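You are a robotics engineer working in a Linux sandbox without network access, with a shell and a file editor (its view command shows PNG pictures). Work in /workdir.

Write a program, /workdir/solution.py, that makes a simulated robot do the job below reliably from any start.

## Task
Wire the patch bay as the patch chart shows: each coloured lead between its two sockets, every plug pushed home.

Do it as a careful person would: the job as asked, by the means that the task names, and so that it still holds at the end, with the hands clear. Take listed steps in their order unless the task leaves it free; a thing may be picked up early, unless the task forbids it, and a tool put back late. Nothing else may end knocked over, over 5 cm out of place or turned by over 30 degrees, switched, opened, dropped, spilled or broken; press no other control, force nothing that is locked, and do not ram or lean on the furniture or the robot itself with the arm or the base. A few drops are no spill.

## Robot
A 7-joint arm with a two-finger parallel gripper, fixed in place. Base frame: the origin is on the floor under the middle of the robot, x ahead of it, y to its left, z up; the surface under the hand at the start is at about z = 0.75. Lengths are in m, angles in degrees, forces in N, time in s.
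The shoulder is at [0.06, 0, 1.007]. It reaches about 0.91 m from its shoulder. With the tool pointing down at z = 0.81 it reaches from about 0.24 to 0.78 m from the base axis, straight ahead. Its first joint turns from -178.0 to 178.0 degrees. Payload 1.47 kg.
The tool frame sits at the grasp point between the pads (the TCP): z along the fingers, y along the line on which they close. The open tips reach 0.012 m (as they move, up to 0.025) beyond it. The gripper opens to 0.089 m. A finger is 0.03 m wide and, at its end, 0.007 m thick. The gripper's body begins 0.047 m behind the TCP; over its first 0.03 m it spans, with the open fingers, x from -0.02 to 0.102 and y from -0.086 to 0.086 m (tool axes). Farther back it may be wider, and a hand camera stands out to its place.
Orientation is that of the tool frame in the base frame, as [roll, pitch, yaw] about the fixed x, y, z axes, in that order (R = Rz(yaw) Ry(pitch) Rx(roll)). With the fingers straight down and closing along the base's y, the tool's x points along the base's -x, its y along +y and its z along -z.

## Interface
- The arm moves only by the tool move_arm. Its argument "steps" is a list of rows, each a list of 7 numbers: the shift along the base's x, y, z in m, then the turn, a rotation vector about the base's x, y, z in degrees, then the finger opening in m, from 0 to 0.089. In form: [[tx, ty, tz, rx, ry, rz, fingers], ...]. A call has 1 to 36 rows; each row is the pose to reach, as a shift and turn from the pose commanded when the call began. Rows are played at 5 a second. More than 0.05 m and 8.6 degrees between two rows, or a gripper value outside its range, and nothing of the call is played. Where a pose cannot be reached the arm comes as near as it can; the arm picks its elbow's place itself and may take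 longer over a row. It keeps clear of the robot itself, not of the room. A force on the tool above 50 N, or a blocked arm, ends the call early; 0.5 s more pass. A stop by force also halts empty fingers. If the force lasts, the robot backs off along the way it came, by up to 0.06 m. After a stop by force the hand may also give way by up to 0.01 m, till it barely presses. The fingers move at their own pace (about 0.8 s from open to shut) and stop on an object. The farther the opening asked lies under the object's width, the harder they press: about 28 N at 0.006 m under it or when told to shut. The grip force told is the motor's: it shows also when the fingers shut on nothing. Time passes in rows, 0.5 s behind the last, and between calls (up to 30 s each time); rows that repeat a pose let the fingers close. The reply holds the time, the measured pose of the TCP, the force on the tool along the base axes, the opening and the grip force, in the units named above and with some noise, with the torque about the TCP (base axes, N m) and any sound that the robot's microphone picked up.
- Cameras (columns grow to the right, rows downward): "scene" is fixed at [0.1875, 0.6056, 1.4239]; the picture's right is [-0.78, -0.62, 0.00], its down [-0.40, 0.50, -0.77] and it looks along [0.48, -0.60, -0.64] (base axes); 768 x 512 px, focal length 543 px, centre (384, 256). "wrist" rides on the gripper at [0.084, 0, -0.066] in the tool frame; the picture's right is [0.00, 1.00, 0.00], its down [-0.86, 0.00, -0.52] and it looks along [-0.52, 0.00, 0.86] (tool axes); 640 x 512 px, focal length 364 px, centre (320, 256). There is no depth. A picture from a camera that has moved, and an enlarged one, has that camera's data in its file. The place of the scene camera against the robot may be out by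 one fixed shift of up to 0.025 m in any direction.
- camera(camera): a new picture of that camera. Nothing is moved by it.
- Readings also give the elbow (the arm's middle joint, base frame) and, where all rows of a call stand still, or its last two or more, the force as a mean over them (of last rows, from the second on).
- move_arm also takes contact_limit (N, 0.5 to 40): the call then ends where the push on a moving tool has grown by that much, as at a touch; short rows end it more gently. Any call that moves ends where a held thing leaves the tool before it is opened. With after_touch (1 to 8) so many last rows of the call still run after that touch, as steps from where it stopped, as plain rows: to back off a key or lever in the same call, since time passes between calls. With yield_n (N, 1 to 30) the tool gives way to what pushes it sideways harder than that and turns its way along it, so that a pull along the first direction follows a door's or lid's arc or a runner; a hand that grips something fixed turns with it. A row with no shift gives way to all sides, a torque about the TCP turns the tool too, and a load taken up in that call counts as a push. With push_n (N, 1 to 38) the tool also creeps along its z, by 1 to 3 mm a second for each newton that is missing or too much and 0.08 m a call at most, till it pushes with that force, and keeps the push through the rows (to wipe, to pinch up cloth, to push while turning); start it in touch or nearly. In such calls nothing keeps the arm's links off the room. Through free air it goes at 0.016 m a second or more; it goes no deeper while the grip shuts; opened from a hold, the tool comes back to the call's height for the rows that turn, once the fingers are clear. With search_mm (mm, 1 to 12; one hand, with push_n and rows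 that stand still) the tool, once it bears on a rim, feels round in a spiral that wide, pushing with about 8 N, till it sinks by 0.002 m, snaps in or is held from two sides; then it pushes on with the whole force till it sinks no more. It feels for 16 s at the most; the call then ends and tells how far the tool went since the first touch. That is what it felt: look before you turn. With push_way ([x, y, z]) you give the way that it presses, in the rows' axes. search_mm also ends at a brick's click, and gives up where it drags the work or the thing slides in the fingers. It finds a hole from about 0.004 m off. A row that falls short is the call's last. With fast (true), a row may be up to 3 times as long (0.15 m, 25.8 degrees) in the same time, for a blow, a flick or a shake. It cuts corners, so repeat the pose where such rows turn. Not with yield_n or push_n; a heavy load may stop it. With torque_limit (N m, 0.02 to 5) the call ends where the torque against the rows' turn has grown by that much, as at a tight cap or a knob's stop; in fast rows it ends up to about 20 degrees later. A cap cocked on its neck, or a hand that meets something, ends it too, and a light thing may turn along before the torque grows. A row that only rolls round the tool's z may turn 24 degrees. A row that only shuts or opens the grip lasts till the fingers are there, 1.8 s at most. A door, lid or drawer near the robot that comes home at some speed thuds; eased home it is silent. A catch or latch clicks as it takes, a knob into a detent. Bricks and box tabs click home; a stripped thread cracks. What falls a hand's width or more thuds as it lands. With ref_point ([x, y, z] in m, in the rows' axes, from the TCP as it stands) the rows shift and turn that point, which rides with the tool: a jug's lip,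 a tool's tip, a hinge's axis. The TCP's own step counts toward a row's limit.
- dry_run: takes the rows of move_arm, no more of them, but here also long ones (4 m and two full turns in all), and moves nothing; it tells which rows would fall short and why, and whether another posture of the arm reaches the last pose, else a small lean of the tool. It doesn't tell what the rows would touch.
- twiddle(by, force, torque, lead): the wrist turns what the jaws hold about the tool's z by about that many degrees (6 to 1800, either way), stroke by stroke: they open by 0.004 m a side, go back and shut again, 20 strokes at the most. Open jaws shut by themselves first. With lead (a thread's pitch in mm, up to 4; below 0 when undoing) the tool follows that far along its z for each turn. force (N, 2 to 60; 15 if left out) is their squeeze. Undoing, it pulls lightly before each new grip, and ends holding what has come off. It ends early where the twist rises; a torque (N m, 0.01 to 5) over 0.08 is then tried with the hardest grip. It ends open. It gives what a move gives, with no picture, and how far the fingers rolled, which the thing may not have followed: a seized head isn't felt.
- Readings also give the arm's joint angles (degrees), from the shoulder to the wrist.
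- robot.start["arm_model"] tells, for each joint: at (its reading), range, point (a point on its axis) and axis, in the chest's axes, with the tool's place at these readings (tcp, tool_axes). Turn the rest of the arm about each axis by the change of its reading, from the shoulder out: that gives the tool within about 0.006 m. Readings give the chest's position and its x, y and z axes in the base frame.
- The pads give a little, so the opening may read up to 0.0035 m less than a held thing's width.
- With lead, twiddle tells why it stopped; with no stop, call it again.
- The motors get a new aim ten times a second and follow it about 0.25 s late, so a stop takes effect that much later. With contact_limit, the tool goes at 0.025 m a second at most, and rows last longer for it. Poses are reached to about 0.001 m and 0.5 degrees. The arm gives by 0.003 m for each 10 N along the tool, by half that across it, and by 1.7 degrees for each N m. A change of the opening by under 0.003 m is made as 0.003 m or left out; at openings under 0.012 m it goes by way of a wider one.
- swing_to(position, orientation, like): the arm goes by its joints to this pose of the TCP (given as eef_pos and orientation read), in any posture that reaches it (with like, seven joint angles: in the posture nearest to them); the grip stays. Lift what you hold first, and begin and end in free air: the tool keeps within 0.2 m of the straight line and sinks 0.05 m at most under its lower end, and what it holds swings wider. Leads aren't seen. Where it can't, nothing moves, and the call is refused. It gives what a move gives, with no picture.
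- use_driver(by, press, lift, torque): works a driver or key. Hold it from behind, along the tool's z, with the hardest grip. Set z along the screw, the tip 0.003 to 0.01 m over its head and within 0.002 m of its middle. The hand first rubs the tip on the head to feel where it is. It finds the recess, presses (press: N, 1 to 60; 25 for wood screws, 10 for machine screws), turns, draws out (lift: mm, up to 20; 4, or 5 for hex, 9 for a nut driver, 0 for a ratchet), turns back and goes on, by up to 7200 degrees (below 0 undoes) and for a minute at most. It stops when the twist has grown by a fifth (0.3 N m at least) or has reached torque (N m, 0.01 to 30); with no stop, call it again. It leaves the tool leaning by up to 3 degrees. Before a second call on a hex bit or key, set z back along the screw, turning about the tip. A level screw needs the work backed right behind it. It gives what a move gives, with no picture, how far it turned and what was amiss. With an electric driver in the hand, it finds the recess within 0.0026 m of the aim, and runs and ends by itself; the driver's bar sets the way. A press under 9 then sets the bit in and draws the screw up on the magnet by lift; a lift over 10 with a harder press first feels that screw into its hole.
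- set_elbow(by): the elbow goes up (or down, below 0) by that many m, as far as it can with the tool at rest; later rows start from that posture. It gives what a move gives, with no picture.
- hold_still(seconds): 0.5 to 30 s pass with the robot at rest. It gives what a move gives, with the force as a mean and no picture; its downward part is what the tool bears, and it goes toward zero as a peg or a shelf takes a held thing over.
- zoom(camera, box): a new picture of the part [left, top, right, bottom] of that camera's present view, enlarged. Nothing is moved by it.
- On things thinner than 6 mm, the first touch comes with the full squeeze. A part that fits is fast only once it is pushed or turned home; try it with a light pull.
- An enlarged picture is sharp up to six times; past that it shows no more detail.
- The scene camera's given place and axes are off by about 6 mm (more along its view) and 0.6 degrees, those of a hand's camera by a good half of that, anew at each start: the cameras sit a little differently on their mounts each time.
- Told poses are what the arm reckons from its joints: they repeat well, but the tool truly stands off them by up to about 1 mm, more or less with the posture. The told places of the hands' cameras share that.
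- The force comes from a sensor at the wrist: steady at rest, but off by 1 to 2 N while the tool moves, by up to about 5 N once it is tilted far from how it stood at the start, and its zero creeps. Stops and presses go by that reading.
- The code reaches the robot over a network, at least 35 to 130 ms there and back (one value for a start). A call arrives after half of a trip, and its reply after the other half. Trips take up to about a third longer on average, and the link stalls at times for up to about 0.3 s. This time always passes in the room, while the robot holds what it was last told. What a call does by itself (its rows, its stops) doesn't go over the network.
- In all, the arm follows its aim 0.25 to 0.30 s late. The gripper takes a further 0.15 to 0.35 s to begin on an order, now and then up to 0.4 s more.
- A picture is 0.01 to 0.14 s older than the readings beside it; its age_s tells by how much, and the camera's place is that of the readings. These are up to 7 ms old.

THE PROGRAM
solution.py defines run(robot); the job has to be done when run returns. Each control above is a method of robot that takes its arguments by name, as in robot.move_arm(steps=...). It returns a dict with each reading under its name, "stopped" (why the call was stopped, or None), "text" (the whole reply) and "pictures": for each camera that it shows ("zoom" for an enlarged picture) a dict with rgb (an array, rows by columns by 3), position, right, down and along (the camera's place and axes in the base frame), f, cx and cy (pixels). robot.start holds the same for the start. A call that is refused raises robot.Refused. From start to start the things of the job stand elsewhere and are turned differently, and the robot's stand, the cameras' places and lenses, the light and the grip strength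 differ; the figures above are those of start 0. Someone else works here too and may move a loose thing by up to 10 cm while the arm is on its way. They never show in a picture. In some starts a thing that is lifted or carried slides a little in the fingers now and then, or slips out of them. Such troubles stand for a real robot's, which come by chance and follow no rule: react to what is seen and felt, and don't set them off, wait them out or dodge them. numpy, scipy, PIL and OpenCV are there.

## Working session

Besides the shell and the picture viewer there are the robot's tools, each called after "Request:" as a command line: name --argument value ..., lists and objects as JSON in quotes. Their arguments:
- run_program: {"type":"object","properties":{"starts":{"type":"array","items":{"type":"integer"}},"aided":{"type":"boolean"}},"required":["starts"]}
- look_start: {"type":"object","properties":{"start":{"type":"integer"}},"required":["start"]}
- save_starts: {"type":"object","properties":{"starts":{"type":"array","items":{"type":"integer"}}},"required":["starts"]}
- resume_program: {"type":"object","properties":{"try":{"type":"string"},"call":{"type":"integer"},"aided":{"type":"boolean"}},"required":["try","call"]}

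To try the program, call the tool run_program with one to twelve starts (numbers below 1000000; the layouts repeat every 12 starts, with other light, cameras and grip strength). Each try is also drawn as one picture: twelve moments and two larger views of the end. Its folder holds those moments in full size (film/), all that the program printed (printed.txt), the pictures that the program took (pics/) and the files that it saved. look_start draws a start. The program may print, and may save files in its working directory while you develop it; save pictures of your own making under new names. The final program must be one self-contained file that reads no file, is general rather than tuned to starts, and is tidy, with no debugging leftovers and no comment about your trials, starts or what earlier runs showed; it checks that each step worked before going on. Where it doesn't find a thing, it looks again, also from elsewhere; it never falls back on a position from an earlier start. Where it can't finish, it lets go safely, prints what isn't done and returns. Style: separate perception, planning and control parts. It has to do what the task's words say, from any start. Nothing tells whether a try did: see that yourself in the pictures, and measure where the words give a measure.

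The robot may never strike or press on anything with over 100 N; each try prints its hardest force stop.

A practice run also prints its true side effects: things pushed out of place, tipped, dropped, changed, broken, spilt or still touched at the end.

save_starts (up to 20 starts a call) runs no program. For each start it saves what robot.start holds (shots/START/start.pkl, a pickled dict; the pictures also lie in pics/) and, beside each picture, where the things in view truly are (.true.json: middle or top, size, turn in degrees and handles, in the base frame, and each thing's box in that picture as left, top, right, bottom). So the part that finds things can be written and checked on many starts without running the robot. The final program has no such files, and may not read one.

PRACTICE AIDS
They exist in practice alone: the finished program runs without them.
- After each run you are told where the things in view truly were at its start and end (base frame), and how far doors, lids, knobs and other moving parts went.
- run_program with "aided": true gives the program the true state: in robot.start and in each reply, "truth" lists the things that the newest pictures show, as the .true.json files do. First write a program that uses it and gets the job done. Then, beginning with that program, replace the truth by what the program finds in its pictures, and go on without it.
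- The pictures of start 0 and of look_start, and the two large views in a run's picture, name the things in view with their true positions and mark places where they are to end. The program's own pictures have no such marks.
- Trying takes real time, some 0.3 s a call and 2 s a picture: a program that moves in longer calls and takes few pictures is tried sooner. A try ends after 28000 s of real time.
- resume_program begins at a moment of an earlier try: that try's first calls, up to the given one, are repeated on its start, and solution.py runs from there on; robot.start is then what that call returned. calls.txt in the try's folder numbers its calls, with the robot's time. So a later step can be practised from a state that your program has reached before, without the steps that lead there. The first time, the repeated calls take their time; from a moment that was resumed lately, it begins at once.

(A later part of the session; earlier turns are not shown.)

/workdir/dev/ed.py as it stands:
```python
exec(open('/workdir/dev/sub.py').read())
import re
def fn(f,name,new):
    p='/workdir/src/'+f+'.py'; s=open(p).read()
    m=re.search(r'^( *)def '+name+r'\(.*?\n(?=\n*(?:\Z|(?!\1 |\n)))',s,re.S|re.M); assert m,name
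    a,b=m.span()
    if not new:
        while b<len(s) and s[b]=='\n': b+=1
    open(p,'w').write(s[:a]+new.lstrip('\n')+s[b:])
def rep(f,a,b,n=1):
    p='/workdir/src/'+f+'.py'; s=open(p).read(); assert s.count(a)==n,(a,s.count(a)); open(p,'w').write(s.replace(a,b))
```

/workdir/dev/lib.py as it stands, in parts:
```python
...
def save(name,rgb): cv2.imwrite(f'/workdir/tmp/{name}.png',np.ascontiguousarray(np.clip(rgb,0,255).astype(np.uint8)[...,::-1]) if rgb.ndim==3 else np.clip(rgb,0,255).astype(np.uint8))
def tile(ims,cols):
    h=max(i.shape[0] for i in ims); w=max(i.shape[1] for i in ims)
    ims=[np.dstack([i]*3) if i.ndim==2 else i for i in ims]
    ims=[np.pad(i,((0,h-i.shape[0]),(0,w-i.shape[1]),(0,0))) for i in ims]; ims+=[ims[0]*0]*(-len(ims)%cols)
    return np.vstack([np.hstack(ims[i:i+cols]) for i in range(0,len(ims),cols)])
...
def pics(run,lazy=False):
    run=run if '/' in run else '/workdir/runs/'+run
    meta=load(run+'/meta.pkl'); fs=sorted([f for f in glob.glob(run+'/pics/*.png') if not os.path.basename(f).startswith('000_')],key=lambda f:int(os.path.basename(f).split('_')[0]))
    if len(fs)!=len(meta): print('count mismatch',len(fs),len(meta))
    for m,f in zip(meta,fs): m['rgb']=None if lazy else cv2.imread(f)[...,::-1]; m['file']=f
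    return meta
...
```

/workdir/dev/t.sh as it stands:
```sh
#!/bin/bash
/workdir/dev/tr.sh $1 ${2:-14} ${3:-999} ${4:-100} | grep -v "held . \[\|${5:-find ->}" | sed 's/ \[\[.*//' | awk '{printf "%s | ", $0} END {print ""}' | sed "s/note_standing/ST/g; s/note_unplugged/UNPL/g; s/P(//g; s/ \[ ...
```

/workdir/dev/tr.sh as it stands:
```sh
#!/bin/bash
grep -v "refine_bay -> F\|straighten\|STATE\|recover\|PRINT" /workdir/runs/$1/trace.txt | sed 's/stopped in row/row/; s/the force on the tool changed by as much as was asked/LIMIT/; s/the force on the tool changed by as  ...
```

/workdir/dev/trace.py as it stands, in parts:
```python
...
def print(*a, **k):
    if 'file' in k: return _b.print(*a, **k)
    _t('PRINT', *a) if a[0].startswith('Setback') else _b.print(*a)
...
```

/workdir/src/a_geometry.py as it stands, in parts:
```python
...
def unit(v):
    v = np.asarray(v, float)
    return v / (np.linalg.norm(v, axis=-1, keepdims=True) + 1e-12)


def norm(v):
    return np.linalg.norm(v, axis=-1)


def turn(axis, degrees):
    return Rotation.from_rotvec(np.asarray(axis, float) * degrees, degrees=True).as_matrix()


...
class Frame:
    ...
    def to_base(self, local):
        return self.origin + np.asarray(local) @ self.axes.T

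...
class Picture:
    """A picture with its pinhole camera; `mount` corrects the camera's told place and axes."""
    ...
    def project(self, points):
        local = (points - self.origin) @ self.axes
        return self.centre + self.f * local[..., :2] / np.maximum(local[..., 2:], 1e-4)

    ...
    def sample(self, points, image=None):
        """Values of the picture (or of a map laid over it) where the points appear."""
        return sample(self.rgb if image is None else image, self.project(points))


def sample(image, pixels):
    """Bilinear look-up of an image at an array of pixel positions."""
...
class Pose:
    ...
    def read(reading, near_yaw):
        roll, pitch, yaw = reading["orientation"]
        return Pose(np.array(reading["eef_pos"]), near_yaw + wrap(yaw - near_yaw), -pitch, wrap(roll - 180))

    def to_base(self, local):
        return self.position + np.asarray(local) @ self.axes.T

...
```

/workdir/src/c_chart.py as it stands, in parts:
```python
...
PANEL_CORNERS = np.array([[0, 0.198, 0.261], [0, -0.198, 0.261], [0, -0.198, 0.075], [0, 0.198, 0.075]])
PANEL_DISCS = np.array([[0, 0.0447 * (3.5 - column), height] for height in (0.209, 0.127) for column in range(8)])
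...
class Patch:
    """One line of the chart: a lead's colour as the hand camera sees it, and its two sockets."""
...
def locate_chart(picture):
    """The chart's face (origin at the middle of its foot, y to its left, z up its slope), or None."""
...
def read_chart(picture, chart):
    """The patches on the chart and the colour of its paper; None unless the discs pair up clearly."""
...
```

```bash
cd /workdir && cat src/c_chart.py; cat dev/lib.py; python3 dev/snaps.py 3 600 031_90:7,8,9,10,17,18
```

```text
# ---------------------------------------------------------------------------
# Perception: the chart
# ---------------------------------------------------------------------------

CHART_LEAN = 30.0
PANEL_CORNERS = np.array([[0, 0.198, 0.261], [0, -0.198, 0.261], [0, -0.198, 0.075], [0, 0.198, 0.075]])
PANEL_DISCS = np.array([[0, 0.0447 * (3.5 - column), height] for height in (0.209, 0.127) for column in range(8)])


@dataclass(eq=False)
class Patch:
    """One line of the chart: a lead's colour as the hand camera sees it, and its two sockets."""
    rgb: np.ndarray
    sockets: tuple

    @property
    def name(self):
        return " to ".join(SOCKET_NAMES[socket] for socket in self.sockets)


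def dark_panels(picture):
    """The corners of dark quadrangles inside a bright frame, clockwise from the top left."""
    grey = cv2.GaussianBlur(picture.rgb.min(2), (0, 0), 0.7)
    for level in np.percentile(grey, 98) * np.array([0.6, 0.7, 0.5, 0.8, 0.4]):
        outlines, family = cv2.findContours(np.uint8(grey > level), cv2.RETR_CCOMP, cv2.CHAIN_APPROX_NONE)
        for outline, (_, _, _, parent) in zip(outlines, family[0]):
            if parent < 0 or cv2.contourArea(outline) < 5000:
                continue
            hull = cv2.convexHull(outline)
            corners = cv2.approxPolyDP(hull, 0.03 * cv2.arcLength(hull, True), True)[:, 0]
            if len(corners) == 4:
                across, down = (corners - corners.mean(0)).T
                yield corners[np.argsort(np.arctan2(down, across))]


def locate_chart(picture):
    """The chart's face (origin at the middle of its foot, y to its left, z up its slope), or None."""
    def face(x):
        return Frame(np.array([x[0], x[1], TABLE_Z]), turn(UP, x[2]) @ turn([0, 1, 0], CHART_LEAN))

    for corners in dark_panels(picture):
        guess = np.r_[picture.on_level(corners[2:].mean(0), TABLE_Z + 0.07)[:2], azimuth(picture.axes[:, 2])]
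        fit = least_squares(lambda x: (picture.project(face(x).to_base(PANEL_CORNERS)) - corners).ravel(), guess,
                            loss="soft_l1", x_scale=[0.01, 0.01, 3])
        if np.median(np.abs(fit.fun)) < 2 and np.abs(fit.fun).max() < 12:
            return face(fit.x)
    return None


def read_chart(picture, chart):
    """The patches on the chart and the colour of its paper; None unless the discs pair up clearly."""
    def colour_at(point, size):
        grid = np.array(list(itertools.product([0], *[np.linspace(-size, size, 5)] * 2)))
        return np.median(picture.sample(chart.to_base(point + grid)), 0)

    paper = np.median([colour_at([0, side * 0.206, z], 0.002) for side in (-1, 1) for z in (0.1, 0.17, 0.24)], 0)
    colours = [colour_at(disc, 0.004) for disc in PANEL_DISCS]
    used = [k for k, disc in enumerate(PANEL_DISCS) if (colour_at(disc, 0.0015) / paper).max() > 0.45]
    patches = []
    for k in used:
        others = sorted((norm((colours[k] - colours[j]) / paper), j) for j in used if j != k)
        if len(others) == 0 or others[0][0] > 0.3 or (len(others) > 1 and others[1][0] < 1.5 * others[0][0]):
            return None
        if k < others[0][1]:
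            patches.append(Patch((colours[k] + colours[others[0][1]]) / 2, (k, others[0][1])))
    if not patches or sorted(socket for patch in patches for socket in patch.sockets) != used:
        return None
    return patches, paper


import glob,pickle,sys,os,time
for f in sorted(glob.glob('/workdir/src/*.py')): exec(compile(open(f).read(),f,'exec'))
def load(f): return pickle.load(open(f,'rb'))
def save(name,rgb): cv2.imwrite(f'/workdir/tmp/{name}.png',np.ascontiguousarray(np.clip(rgb,0,255).astype(np.uint8)[...,::-1]) if rgb.ndim==3 else np.clip(rgb,0,255).astype(np.uint8))
def tile(ims,cols):
    h=max(i.shape[0] for i in ims); w=max(i.shape[1] for i in ims)
    ims=[np.dstack([i]*3) if i.ndim==2 else i for i in ims]
    ims=[np.pad(i,((0,h-i.shape[0]),(0,w-i.shape[1]),(0,0))) for i in ims]; ims+=[ims[0]*0]*(-len(ims)%cols)
    return np.vstack([np.hstack(ims[i:i+cols]) for i in range(0,len(ims),cols)])
np.set_printoptions(suppress=True,precision=4,linewidth=170)
def pics(run,lazy=False):
    run=run if '/' in run else '/workdir/runs/'+run
    meta=load(run+'/meta.pkl'); fs=sorted([f for f in glob.glob(run+'/pics/*.png') if not os.path.basename(f).startswith('000_')],key=lambda f:int(os.path.basename(f).split('_')[0]))
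    if len(fs)!=len(meta): print('count mismatch',len(fs),len(meta))
    for m,f in zip(meta,fs): m['rgb']=None if lazy else cv2.imread(f)[...,::-1]; m['file']=f
    return meta
def scene(run):
    import json
    d=json.load(open(f'/workdir/runs/{run}/pics/000_scene.json')); d['rgb']=cv2.imread(f'/workdir/runs/{run}/pics/000_scene.png')[...,::-1]; return d
def true_plugs(truth):
    out=[]
    for t in truth or []:
        if t['name'].endswith(' plug'):
            ti=np.radians(t.get('tilt',0)); d=heading(t['yaw']+90)*np.sin(ti)+UP*np.cos(ti); out.append((t['name'].split()[0],np.array(t['centre'])-0.008*d,-d))
    return out
NAMES=['red','yellow','green','purple','white','blue']
def draw(im,P,pl,col=(0,255,255),txt=None):
    side=unit(np.cross(pl.way,pl.front-P.origin))
    o=[(30,3.2),(0,3.2),(0,7),(-34,7),(-34,4),(-46,3)]; o=o+[(s,-w) for s,w in o[::-1]]
    px=P.project(np.array([pl.front+s/1e3*pl.way+w/1e3*side for s,w in o]))
    if np.abs(px).max()>5000: return
    cv2.polylines(im,[np.int32(px*16)],True,col,1,cv2.LINE_AA,4)
    if txt: cv2.putText(im,txt,tuple(np.int32(px[0])),0,0.45,col)
class _U(pickle.Unpickler):
    def persistent_load(s,n): return globals()[n]
def state(run,n): return _U(open(f"/workdir/runs/{run.replace('_','_start')}/state{n}.pkl",'rb')).load()
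def mk(p,az,dr=0): return Plug(np.array(p,float),turn(UP,az)@turn([0,1,0],dr)[:,0])
```

View /workdir/tmp/v.png

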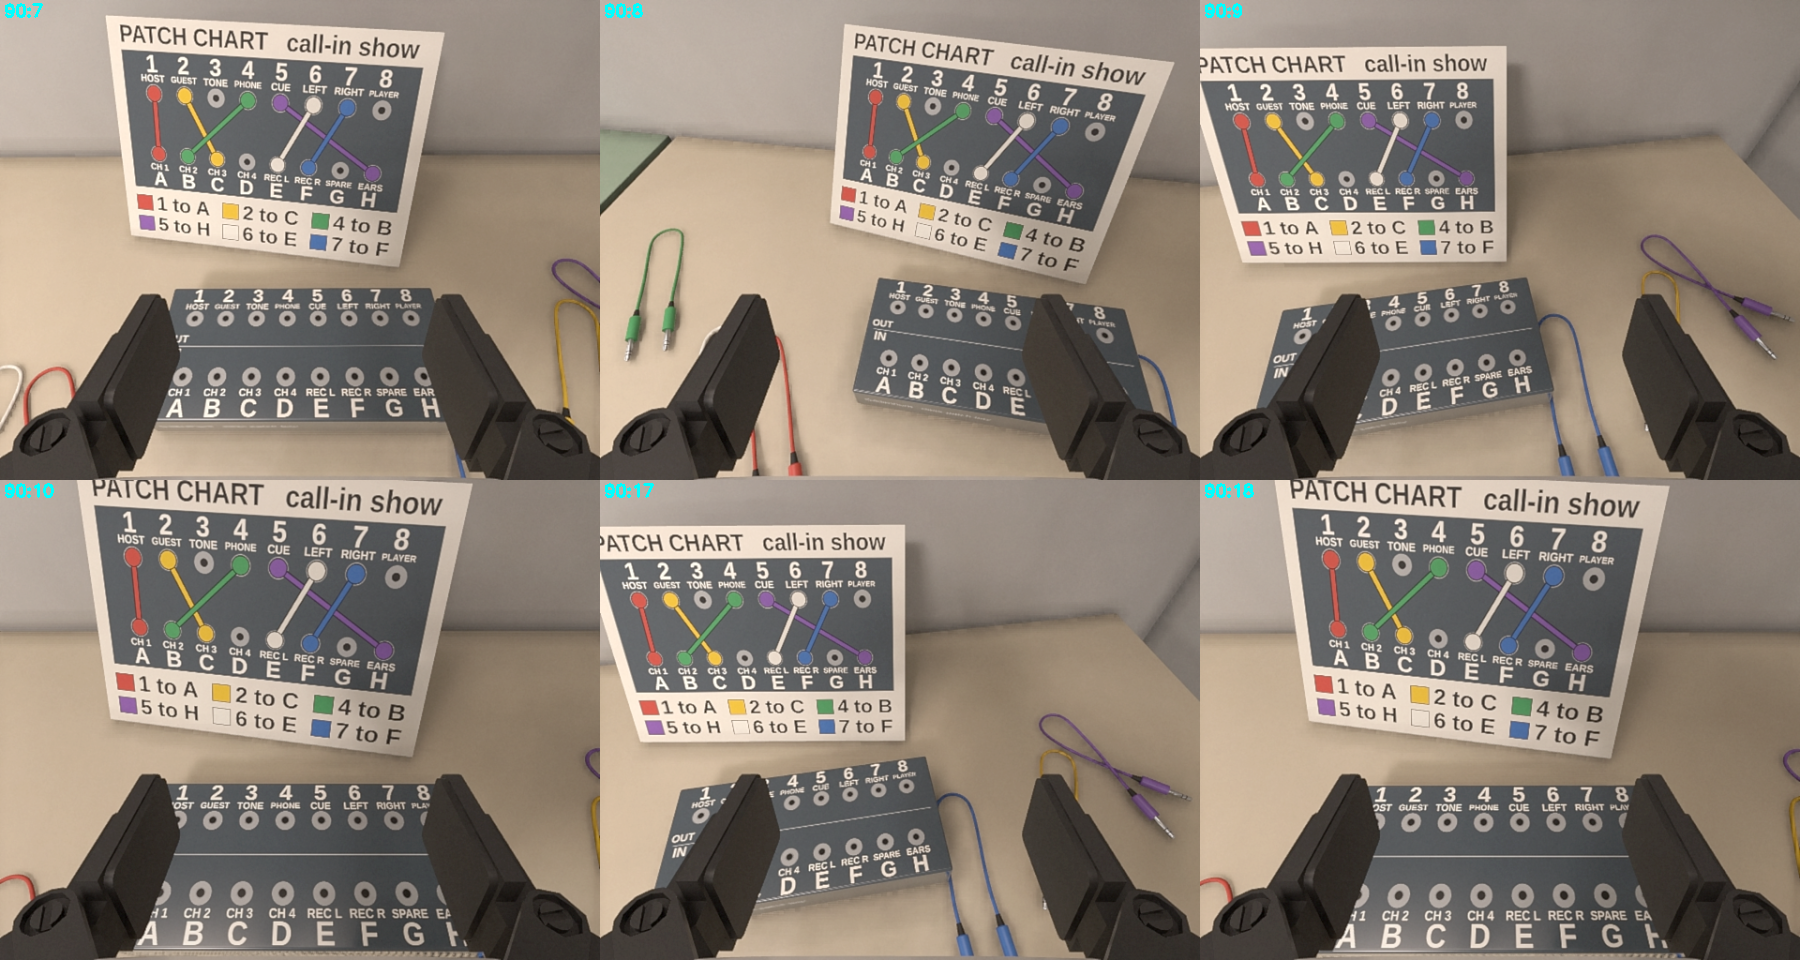

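```bash
cd /workdir && cat src/a_geometry.py | sed -n 100,179p; cat > tmp/c1.py <<'E'
exec(open('/workdir/dev/lib.py').read())
M=pics('031_start90'); mount=[m['mount'] for m in M if 'mount' in m][0]
ims=[]
for i in range(7,19):
    P=Picture(M[i],mount); ch=locate_chart(P)
    print(i, ch and (ch.origin, ch.yaw))
    if ch:
        def colour_at(point, size):
            grid = np.array(list(itertools.product([0], *[np.linspace(-size, size, 5)] * 2)))
            return np.median(P.sample(ch.to_base(point + grid)), 0)
        paper = np.median([colour_at([0, side * 0.206, z], 0.002) for side in (-1, 1) for z in (0.1, 0.17, 0.24)], 0)
        print('  ',np.array([(colour_at(disc, 0.0015) / paper).max() for disc in PANEL_DISCS]).round(2), bool(read_chart(P,ch)))
        if i in (7,8,9,10):
            im=cv2.resize(M[i]['rgb'],None,fx=3,fy=3,interpolation=cv2.INTER_CUBIC)
            px=P.project(ch.to_base(np.vstack([PANEL_DISCS,PANEL_CORNERS])))
            for p in px: cv2.circle(im,tuple(np.int32(p*3+1)),2,(0,255,255),-1)
            a=np.int32(px.min(0)*3-20).clip(0);b=np.int32(px.max(0)*3+20)
            ims.append(im[a[1]:b[1],a[0]:b[0]])
save('v',tile(ims,2))
E
python3 tmp/c1.py
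```

```text
    def on_level(self, pixels, z):
        rays = self.rays(pixels)
        return self.origin + rays * ((z - self.origin[2]) / np.minimum(rays[..., 2:], -1e-3))

    def contains(self, pixels, margin=0):
        size = np.array(self.rgb.shape[1::-1]) - 1
        return np.all((pixels >= margin) & (pixels <= size - margin), axis=-1)

    def sample(self, points, image=None):
        """Values of the picture (or of a map laid over it) where the points appear."""
        return sample(self.rgb if image is None else image, self.project(points))


def sample(image, pixels):
    """Bilinear look-up of an image at an array of pixel positions."""
    flat = np.clip(pixels, -1e4, 1e4).astype(np.float32).reshape(-1, 2)
    count = len(flat)
    grid = np.pad(flat, ((0, -count % 256), (0, 0))).reshape(-1, 256, 2)
    values = cv2.remap(image, grid, None, cv2.INTER_LINEAR, borderMode=cv2.BORDER_REPLICATE)
    return values.reshape((-1,) + image.shape[2:])[:count].reshape(pixels.shape[:-1] + image.shape[2:])


@dataclass
class Pose:
    """A pose of the tool. Yaw is the azimuth of its camera side, counted on through full turns;
    at zero pitch the fingers point down, and with more pitch they point towards the camera side."""
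    position: np.ndarray
    yaw: float
    pitch: float = 0.0
    roll: float = 0.0

    @property
    def angles(self):
        return np.array([self.yaw, self.pitch, self.roll], float)

    @cached_property
    def axes(self):
        return Rotation.from_euler("ZYX", [self.yaw, -self.pitch, self.roll + 180], degrees=True).as_matrix()

    @staticmethod
    def placing(local, point, *angles):
        """The pose with these angles that brings a point of the tool frame to a point of the room."""
        return Pose(point - Pose(point, *angles).axes @ local, *angles)

    @staticmethod
    def read(reading, near_yaw):
        roll, pitch, yaw = reading["orientation"]
        return Pose(np.array(reading["eef_pos"]), near_yaw + wrap(yaw - near_yaw), -pitch, wrap(roll - 180))

    def to_base(self, local):
        return self.position + np.asarray(local) @ self.axes.T

    def to_local(self, points):
        return (points - self.position) @ self.axes

    def shifted(self, shift):
        return Pose(self.position + shift, *self.angles)

    def backed(self, distance):
        return self.shifted(-distance * self.axes[:, 2])

    def raised_to(self, z):
        return self.shifted(max(z - self.position[2], 0) * UP)

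    def towards(self, other, share):
        angles = self.angles + share * (other.angles - self.angles)
        return Pose(self.position + share * (other.position - self.position), *angles)


def densify(poses, step, degrees=8.0):
    """The way through the poses, without the first, in steps of limited length and turn."""
    way = []
    for start, end in zip(poses, poses[1:]):
        change = np.abs(end.angles - start.angles)
        spin = np.hypot(change[0] + change[2], change[1])
        count = int(max(norm(end.position - start.position) / step, spin / degrees)) + 1
        way += [start.towards(end, (k + 1) / count) for k in range(count)]
    return way


7 (array([0.8215, 0.0033, 0.75  ]), -8.174257574885523)
   [0.91 1.07 0.2  0.68 0.77 0.99 0.76 0.17 0.9  0.72 1.05 0.19 1.02 0.78 0.16 0.62] False
8 (array([ 0.8213, -0.0002,  0.75  ]), -7.857684586410141)
   [0.9  1.07 0.2  0.67 0.76 0.98 0.76 0.16 0.91 0.72 1.05 0.19 1.02 0.77 0.16 0.59] False
9 (array([0.8227, 0.006 , 0.75  ]), -8.141271222035448)
   [0.9  1.06 0.2  0.67 0.76 0.99 0.77 0.16 0.9  0.71 1.04 0.19 1.   0.77 0.16 0.61] False
10 (array([0.8213, 0.0031, 0.75  ]), -8.138480064974011)
   [0.91 1.07 0.2  0.68 0.77 0.99 0.76 0.17 0.91 0.72 1.05 0.19 1.01 0.77 0.16 0.62] False
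11 (array([0.822 , 0.0036, 0.75  ]), -8.04744133681736)
   [0.91 1.07 0.21 0.68 0.76 0.98 0.76 0.16 0.91 0.71 1.05 0.19 1.01 0.78 0.16 0.6 ] False
12 (array([0.8205, 0.0002, 0.75  ]), -7.783176826609533)
   [0.91 1.07 0.2  0.67 0.76 0.99 0.76 0.15 0.92 0.72 1.06 0.18 1.01 0.77 0.15 0.59] False
13 None
14 (array([0.8212, 0.0031, 0.75  ]), -8.042612381499966)
   [0.92 1.08 0.2  0.67 0.76 0.99 0.76 0.17 0.91 0.72 1.05 0.2  1.02 0.78 0.16 0.62] False
15 (array([0.8216, 0.0034, 0.75  ]), -8.142292386498363)
   [0.91 1.07 0.2  0.68 0.76 0.98 0.77 0.16 0.91 0.71 1.06 0.19 1.02 0.78 0.16 0.61] False
16 (array([0.8212, 0.0007, 0.75  ]), -8.02777575997741)
   [0.9  1.07 0.21 0.67 0.76 0.99 0.76 0.16 0.92 0.73 1.06 0.18 1.02 0.78 0.15 0.58] False
17 None
18 (array([0.8205, 0.0029, 0.75  ]), -8.081404035942295)
   [0.91 1.07 0.21 0.67 0.76 0.99 0.76 0.17 0.9  0.72 1.04 0.2  1.01 0.78 0.16 0.62] True
```

View /workdir/tmp/v.png

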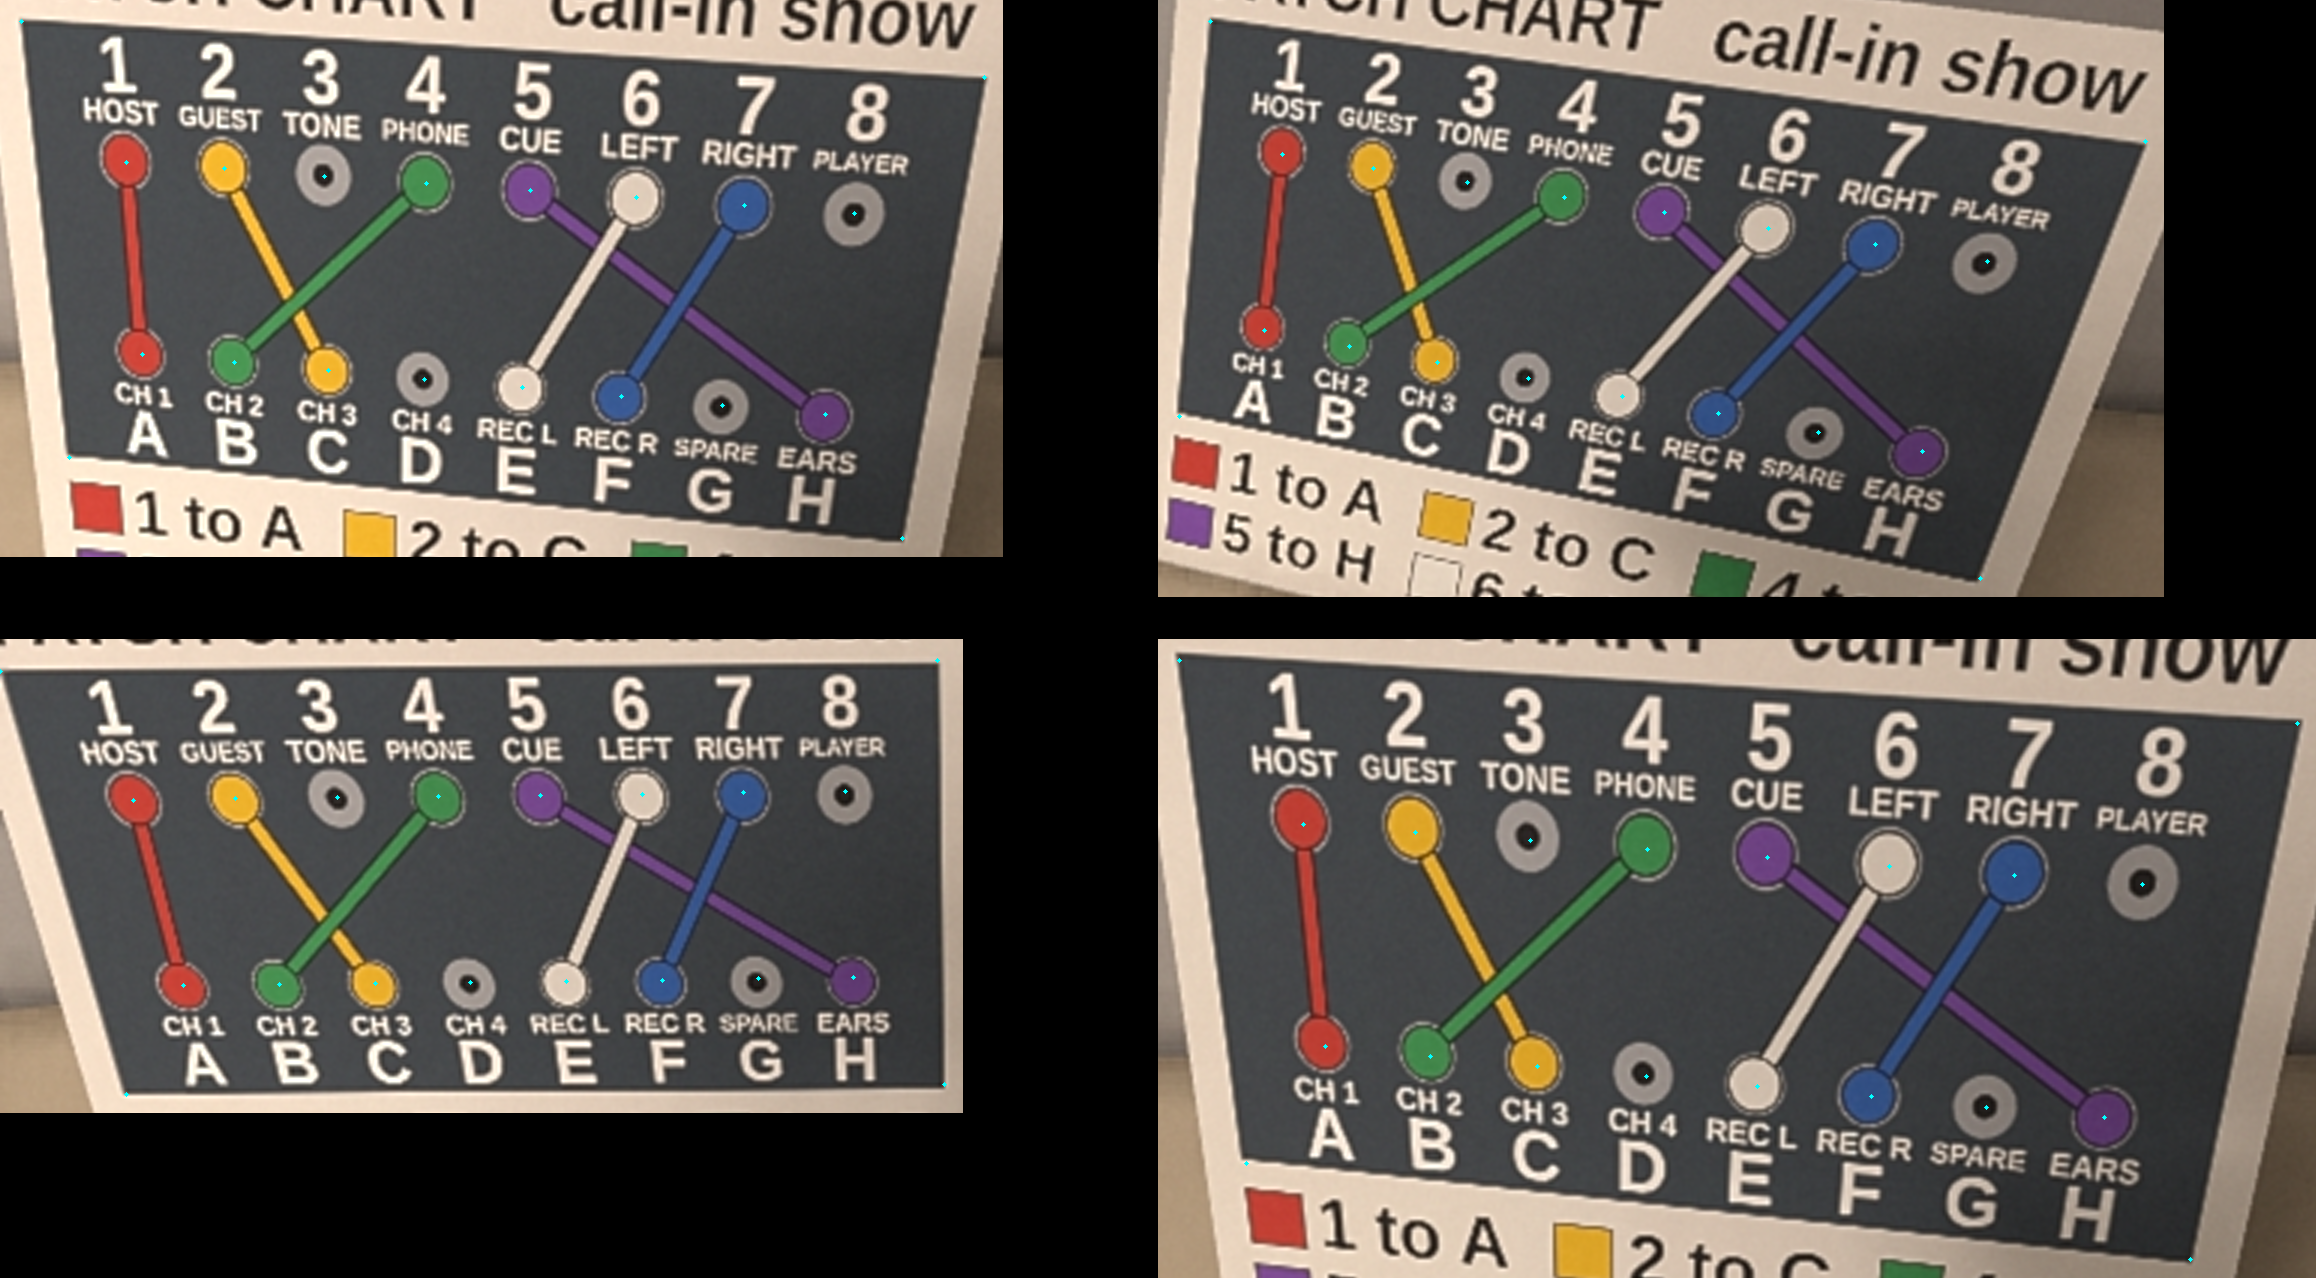

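```bash
cd /workdir && cat > tmp/e1.py <<'E'
exec(open('/workdir/dev/ed.py').read())
fn('c_chart','read_chart','''def read_chart(picture, chart):
    """The patches on the chart and the colour of its paper; None unless the discs pair up clearly by their hue."""
    def colour_at(point, radius):
        ring = [turn([1, 0, 0], angle) @ [0, 0, radius] for angle in range(0, 360, 15)]
        return np.median(picture.sample(chart.to_base(np.add(point, ring))), 0)

    paper = np.median([colour_at([0, side * 0.206, z], 0.002) for side in (-1, 1) for z in (0.1, 0.17, 0.24)], 0)
    colours = [colour_at(disc, 0.004) for disc in PANEL_DISCS]
    used = [k for k, disc in enumerate(PANEL_DISCS) if colour_at(disc, 0.001).sum() > 0.75 * colour_at(disc, 0.008).sum()]
    patches = []
    for k in used:
        others = sorted((norm(unit(colours[k] / paper) - unit(colours[j] / paper)), j) for j in used if j != k)
        if len(others) == 0 or others[0][0] > 0.15 or (len(others) > 1 and others[1][0] < 1.5 * others[0][0]):
            return None
        if k < others[0][1]:
            patches.append(Patch((colours[k] + colours[others[0][1]]) / 2, (k, others[0][1])))
    if not patches or sorted(socket for patch in patches for socket in patch.sockets) != used:
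        return None
    return patches, paper
''')
E
python3 tmp/e1.py; tail -5 src/c_chart.py | cat -A | cut -c1-60; cat > tmp/c2.py <<'E'
exec(open('/workdir/dev/lib.py').read())
seen=set()
for r in sorted(glob.glob('runs/0*_start*'),reverse=True):
    s=r.split('start')[1]
    if s in seen or not os.path.exists(r+'/meta.pkl'): continue
    try: M=pics(os.path.abspath(r),lazy=True)
    except Exception as e: continue
    ms=[m['mount'] for m in M if 'mount' in m]
    if not ms: continue
    idx=[i for i,m in enumerate(M[:20]) if -0.75<m['along'][2]<-0.6 or True]
    out=[]
    for i in range(6,min(len(M),19)):
        m=M[i]
        if m['position'][2]<1.1 or m['along'][0]<0.55 or m['along'][2]<-0.8 : continue
        m['rgb']=cv2.imread(m['file'])[...,::-1]
        P=Picture(m,ms[0]); ch=locate_chart(P)
        if not ch: out.append(f'{i}:none'); continue
        def colour_at(point, radius):
            ring = [turn([1, 0, 0], angle) @ [0, 0, radius] for angle in range(0, 360, 15)]
            return np.median(P.sample(ch.to_base(np.add(point, ring))), 0)
        res=read_chart(P,ch)
        ra=np.array([colour_at(d, 0.001).sum()/colour_at(d, 0.008).sum() for d in PANEL_DISCS]); un=[2,7,11,14]
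        if res:
            c=unit(np.array([colour_at(d,0.004) for d in PANEL_DISCS])/res[1]); us=np.delete(np.arange(16),un); D=np.sort(norm(c[us][:,None]-c[us]),1)
            out.append(f"{i}:{'ok' if [p.sockets for p in res[0]]==[(0,8),(1,10),(3,9),(4,15),(5,12),(6,13)] else 'WRONG'} {ra[un].max():.2f}/{np.delete(ra,un).min():.2f} {D[:,1].max():.3f}/{D[:,2].min():.2f}")
        else: out.append(f'{i}:FAIL')
    if out: seen.add(s); print(s,' | '.join(out[:3]), len(out))
E
python3 tmp/c2.py 2>&1 | grep -v mismatch | paste - - - | cut -c1-220
```

```text
    if not patches or sorted(socket for patch in patches for
        return None$
    return patches, paper$
$
$
95 7:ok 0.23/0.97 0.010/0.30 1	94 7:ok 0.25/0.96 0.020/0.30 1	93 7:ok 0.22/0.97 0.006/0.31 1
92 7:ok 0.24/0.95 0.007/0.30 | 18:none 2	91 7:ok 0.24/0.94 0.009/0.30 1	90 7:ok 0.26/0.93 0.006/0.29 | 8:ok 0.25/0.97 0.006/0.30 | 9:ok 0.26/0.94 0.006/0.29 12
89 7:ok 0.24/0.96 0.007/0.30 1	88 7:ok 0.24/0.94 0.007/0.31 1	87 7:ok 0.24/0.97 0.006/0.29 | 18:none 2
86 7:ok 0.18/0.97 0.012/0.31 1	85 7:ok 0.22/0.94 0.016/0.30 1	84 7:ok 0.23/0.95 0.009/0.31 1
83 7:ok 0.21/0.95 0.020/0.31 1	82 7:ok 0.23/0.97 0.005/0.30 1	81 7:ok 0.23/0.95 0.017/0.30 1
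80 7:ok 0.24/0.94 0.006/0.31 1	79 7:ok 0.21/0.94 0.012/0.31 | 18:none 2	78 7:ok 0.22/0.94 0.012/0.30 1
77 7:ok 0.21/0.94 0.009/0.31 1	76 7:ok 0.23/0.92 0.015/0.30 1	75 7:ok 0.25/0.95 0.007/0.30 1
74 7:ok 0.23/0.96 0.013/0.30 1	73 7:ok 0.21/0.97 0.012/0.30 1	72 7:ok 0.23/0.97 0.012/0.30 1
71 7:ok 0.20/0.95 0.011/0.31 1	70 7:ok 0.25/0.97 0.007/0.29 1	69 7:ok 0.23/0.98 0.009/0.30 | 18:none 2
68 7:ok 0.25/0.93 0.005/0.30 1	67 7:ok 0.24/0.95 0.007/0.30 1	66 7:ok 0.23/0.93 0.008/0.30 | 18:none 2
65 7:ok 0.25/0.96 0.009/0.30 1	64 7:ok 0.19/0.97 0.008/0.31 1	63 7:ok 0.24/0.96 0.012/0.30 1
62 7:ok 0.23/0.97 0.015/0.30 1	61 7:ok 0.23/0.97 0.007/0.30 1	60 7:ok 0.23/0.97 0.006/0.30 1
59 7:ok 0.23/0.96 0.007/0.30 1	57 7:ok 0.23/0.92 0.009/0.30 1	50 7:ok 0.23/0.97 0.011/0.30 | 18:none 2
48 7:ok 0.21/0.94 0.012/0.31 1	51 7:ok 0.23/0.96 0.010/0.30 1	47 7:ok 0.21/0.95 0.006/0.30 | 18:none 2
46 7:ok 0.23/0.95 0.014/0.30 1	45 7:ok 0.25/0.95 0.009/0.30 1	44 7:ok 0.24/0.91 0.017/0.31 1
43 7:ok 0.24/0.97 0.010/0.30 1	42 7:ok 0.22/0.91 0.034/0.30 1	41 7:ok 0.25/0.94 0.013/0.30 1
40 7:ok 0.24/0.94 0.009/0.30 1	39 7:ok 0.25/0.94 0.007/0.29 1	38 7:ok 0.19/0.97 0.012/0.31 1
37 7:ok 0.25/0.97 0.008/0.30 1	36 7:ok 0.26/0.98 0.009/0.30 | 8:none | 9:ok 0.26/0.94 0.006/0.29 4	33 7:ok 0.24/0.93 0.013/0.30 1
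27 7:ok 0.23/0.95 0.008/0.30 1	24 7:ok 0.22/0.95 0.008/0.31 1	26 7:ok 0.24/0.97 0.006/0.30 | 18:none 2
```

```bash
cd /workdir && grep -h REGRIP runs/03[01]_start*/trace.txt runs/02[89]_start*/trace.txt | sed -E 's/.* s([0-9]+).*/\1/' | grep -E '^[0-9]+$' | sort -n | uniq -c | awk '{printf "%s:%s ", $2,$1}'; echo; grep -h HEIGHT runs/031_start*/trace.txt | awk '{print $4}' | sort -n | uniq -c | awk '{printf "%s:%s ", $2,$1}'; echo; for r in runs/031_start*; do grep -h "standing_height" $r/trace.txt | awk '{ if ($4=="None") printf "  -- "; else printf "%4.1f ", $4*1000}'; echo; done; dev/t.sh 031_start94 14 130 120 | cut -c1-2500; grep STATE runs/031_start94/trace.txt | tr '\n' ' '
```

```text
20:2 21:1 23:1 24:2 25:7 26:6 27:18 28:17 29:19 30:13 31:15 32:9 33:6 34:13 35:14 36:5 37:1 39:2 41:2 42:1 43:1 45:1 
-0.5:1 -0.3:8 -0.2:16 -0.1:17 -0.0:9 0.0:8 0.1:24 0.2:25 0.3:15 0.4:11 0.5:1 0.6:2 0.8:1 0.9:1 1.0:1 1.1:1 1.5:1 1.6:1 1.9:1 2.0:1 
 0.0  0.0  0.0  0.0  0.0  0.0  0.0  0.0  0.0  0.0  0.0  0.0 
 0.0  0.0  0.0  0.0  0.0  0.0  0.0  0.0  0.0   --  0.0   -- 
 0.0  0.0  0.0  0.0  0.0  0.0  0.0  0.0  0.0   --  0.0   -- 
 0.0  0.0  0.0  0.0  0.0   --  0.0  0.0   --   --  0.0  0.0 
 0.0  0.0  0.0  0.0  0.0  0.0  0.0  0.0  0.0   --  0.0   -- 
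 0.0  0.0  0.0  0.0  0.0  0.0  0.0  0.0  0.0   --  0.0   -- 
 0.0  0.0  0.0  0.0  0.0  0.0  0.0  0.0  0.0   --  0.0  0.0 
 0.0  0.0  0.0  0.0  0.0  0.0  0.0  0.0   --   --  0.0  0.0 
  --  0.0  0.0   --  0.0   --  0.0  0.0   --   --   --   -- 
  --   --   --   --  0.0  0.0  0.0  0.0   --   --  0.0   -- 
 0.0  0.0  0.0  0.0  0.0   --  0.0  0.0  0.0   --  0.0  0.0 
 0.0  0.0  0.0  0.0  0.0  0.0  0.0  0.0   --   --  0.0   -- 
#14 move_lead blue [0.546 -0.197 0.756] az-176 dr0 | #19 insert_first blue [0.431 0.026 0.756] az92 dr-0 | #25 ST 6 blue 0.011 | #26 HEIGHT 6 0.1 | #28 insert_second blue [0.444 -0.023 0.758] az127 dr-1 | #32 REGRIP 3 [-5.7 -0. -2.4] 1.8 s35 | #35 ST 13 blue 0.011 | #36 HEIGHT 13 0.2 | #38 move_lead white [0.537 0.398 0.757] az148 dr7 | #41 slide_out | #44 move_lead green [0.298 0.148 0.756] az145 dr-0 | #47 SETBACK row 13: LIMIT [move_lead, move_lead, pick_up, shut_on, move_until_touch, move] | #48 find_bay | #51 move_lead green [0.298 0.148 0.756] az145 dr-0 | #54 SETBACK row 12: LIMIT [move_lead, move_lead, pick_up, shut_on, move_until_touch, move] | #55 find_bay | #57 insert_first white [0.406 0.088 0.759] az103 dr12 | #63 ST 5 white 0.011 | #64 HEIGHT 5 0.2 | #67 move_lead green [0.298 0.132 0.756] az132 dr0 | #70 SETBACK row 8: LIMIT [move_lead, move_lead, pick_up, shut_on, move_until_touch, move] | #71 find_bay | #74 move_lead green [0.299 0.147 0.756] az149 dr0 | #77 SETBACK row 12: LIMIT [move_lead, move_lead, pick_up, shut_on, move_until_touch, move] | #78 find_bay | #80 insert_second white [0.390 0.016 0.765] az145 dr-13 | #84 REGRIP 3 [-3.3 -0. -1.1] 1.9 s35 | #87 ST 12 white 0.011 | #88 HEIGHT 12 0.1 | #90 move_lead purple [0.658 -0.305 0.758] az172 dr-0 | #95 insert_first purple [0.437 0.051 0.758] az85 dr12 | #103 ST 4 purple 0.011 | #104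 HEIGHT 4 -0.2 | #106 insert_second purple [0.357 0.065 0.756] az150 dr9 | #110 REGRIP 3 [0.7 0.1 -7.7] 12.2 s25 | #111 REGRIP 3 [2.3 0.1 -2.3] 5.8 s31 | #114 ST 15 purple 0.012 | #115 HEIGHT 15 1.1 | #117 move_lead green [0.295 0.136 0.756] az140 dr0 | #120 SETBACK row 11: LIMIT [move_lead, move_lead, pick_up, shut_on, move_until_touch, move] | #121 find_bay | #123 move_lead green [0.313 0.140 0.756] az157 dr0 | #126 SETBACK row 14: LIMIT [move_lead, move_lead, pick_up, shut_on, move_until_touch, move] | #127 find_bay | #129 move_lead green [0.313 0.140 0.756] az157 dr0 | 
#13 STATE 32 #18 STATE 54 #27 STATE 85 #37 STATE 123 #42 STATE 146 #43 STATE 150 #50 STATE 172 #65 STATE 221 #66 STATE 225 #73 STATE 247 #89 STATE 303 #94 STATE 326 #105 STATE 361 #116 STATE 404 #121 STATE 423 #127 STATE 443 #133 STATE 463 #139 STATE 488 #144 STATE 511 #153 STATE 542 #163 STATE 580 #168 STATE 603 #177 STATE 635 #187 STATE 675 #192 STATE 697 #201 STATE 728 
```

```bash
cd /workdir && grep -n "def standing_height" -A32 src/d_plugs.py; python3 dev/snaps.py 4 480 031_88:-4,-3,-2,-1 031_95:-4,-3,-2,-1
```

```text
279:def standing_height(sights, hole):
280-    """How far above the bay the barrel of a plug standing in the hole is; None if no such plug shows."""
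281-    heights = np.arange(0, 0.026, 0.001)
282-    ways = unit(np.array(list(itertools.product(*[(-0.12, -0.06, 0, 0.06, 0.12)] * 2, [-1.0]))))
283-    scores = np.array([[sight.match(hole - height * ways, ways).max() for height in heights] for sight in sights])
284-    scores = np.sort(scores, 0)[-2:].mean(0) + 0.1 * (heights == 0)
285-    return heights[scores.argmax()] if scores.max() > 0.5 else None
286-
287-
```

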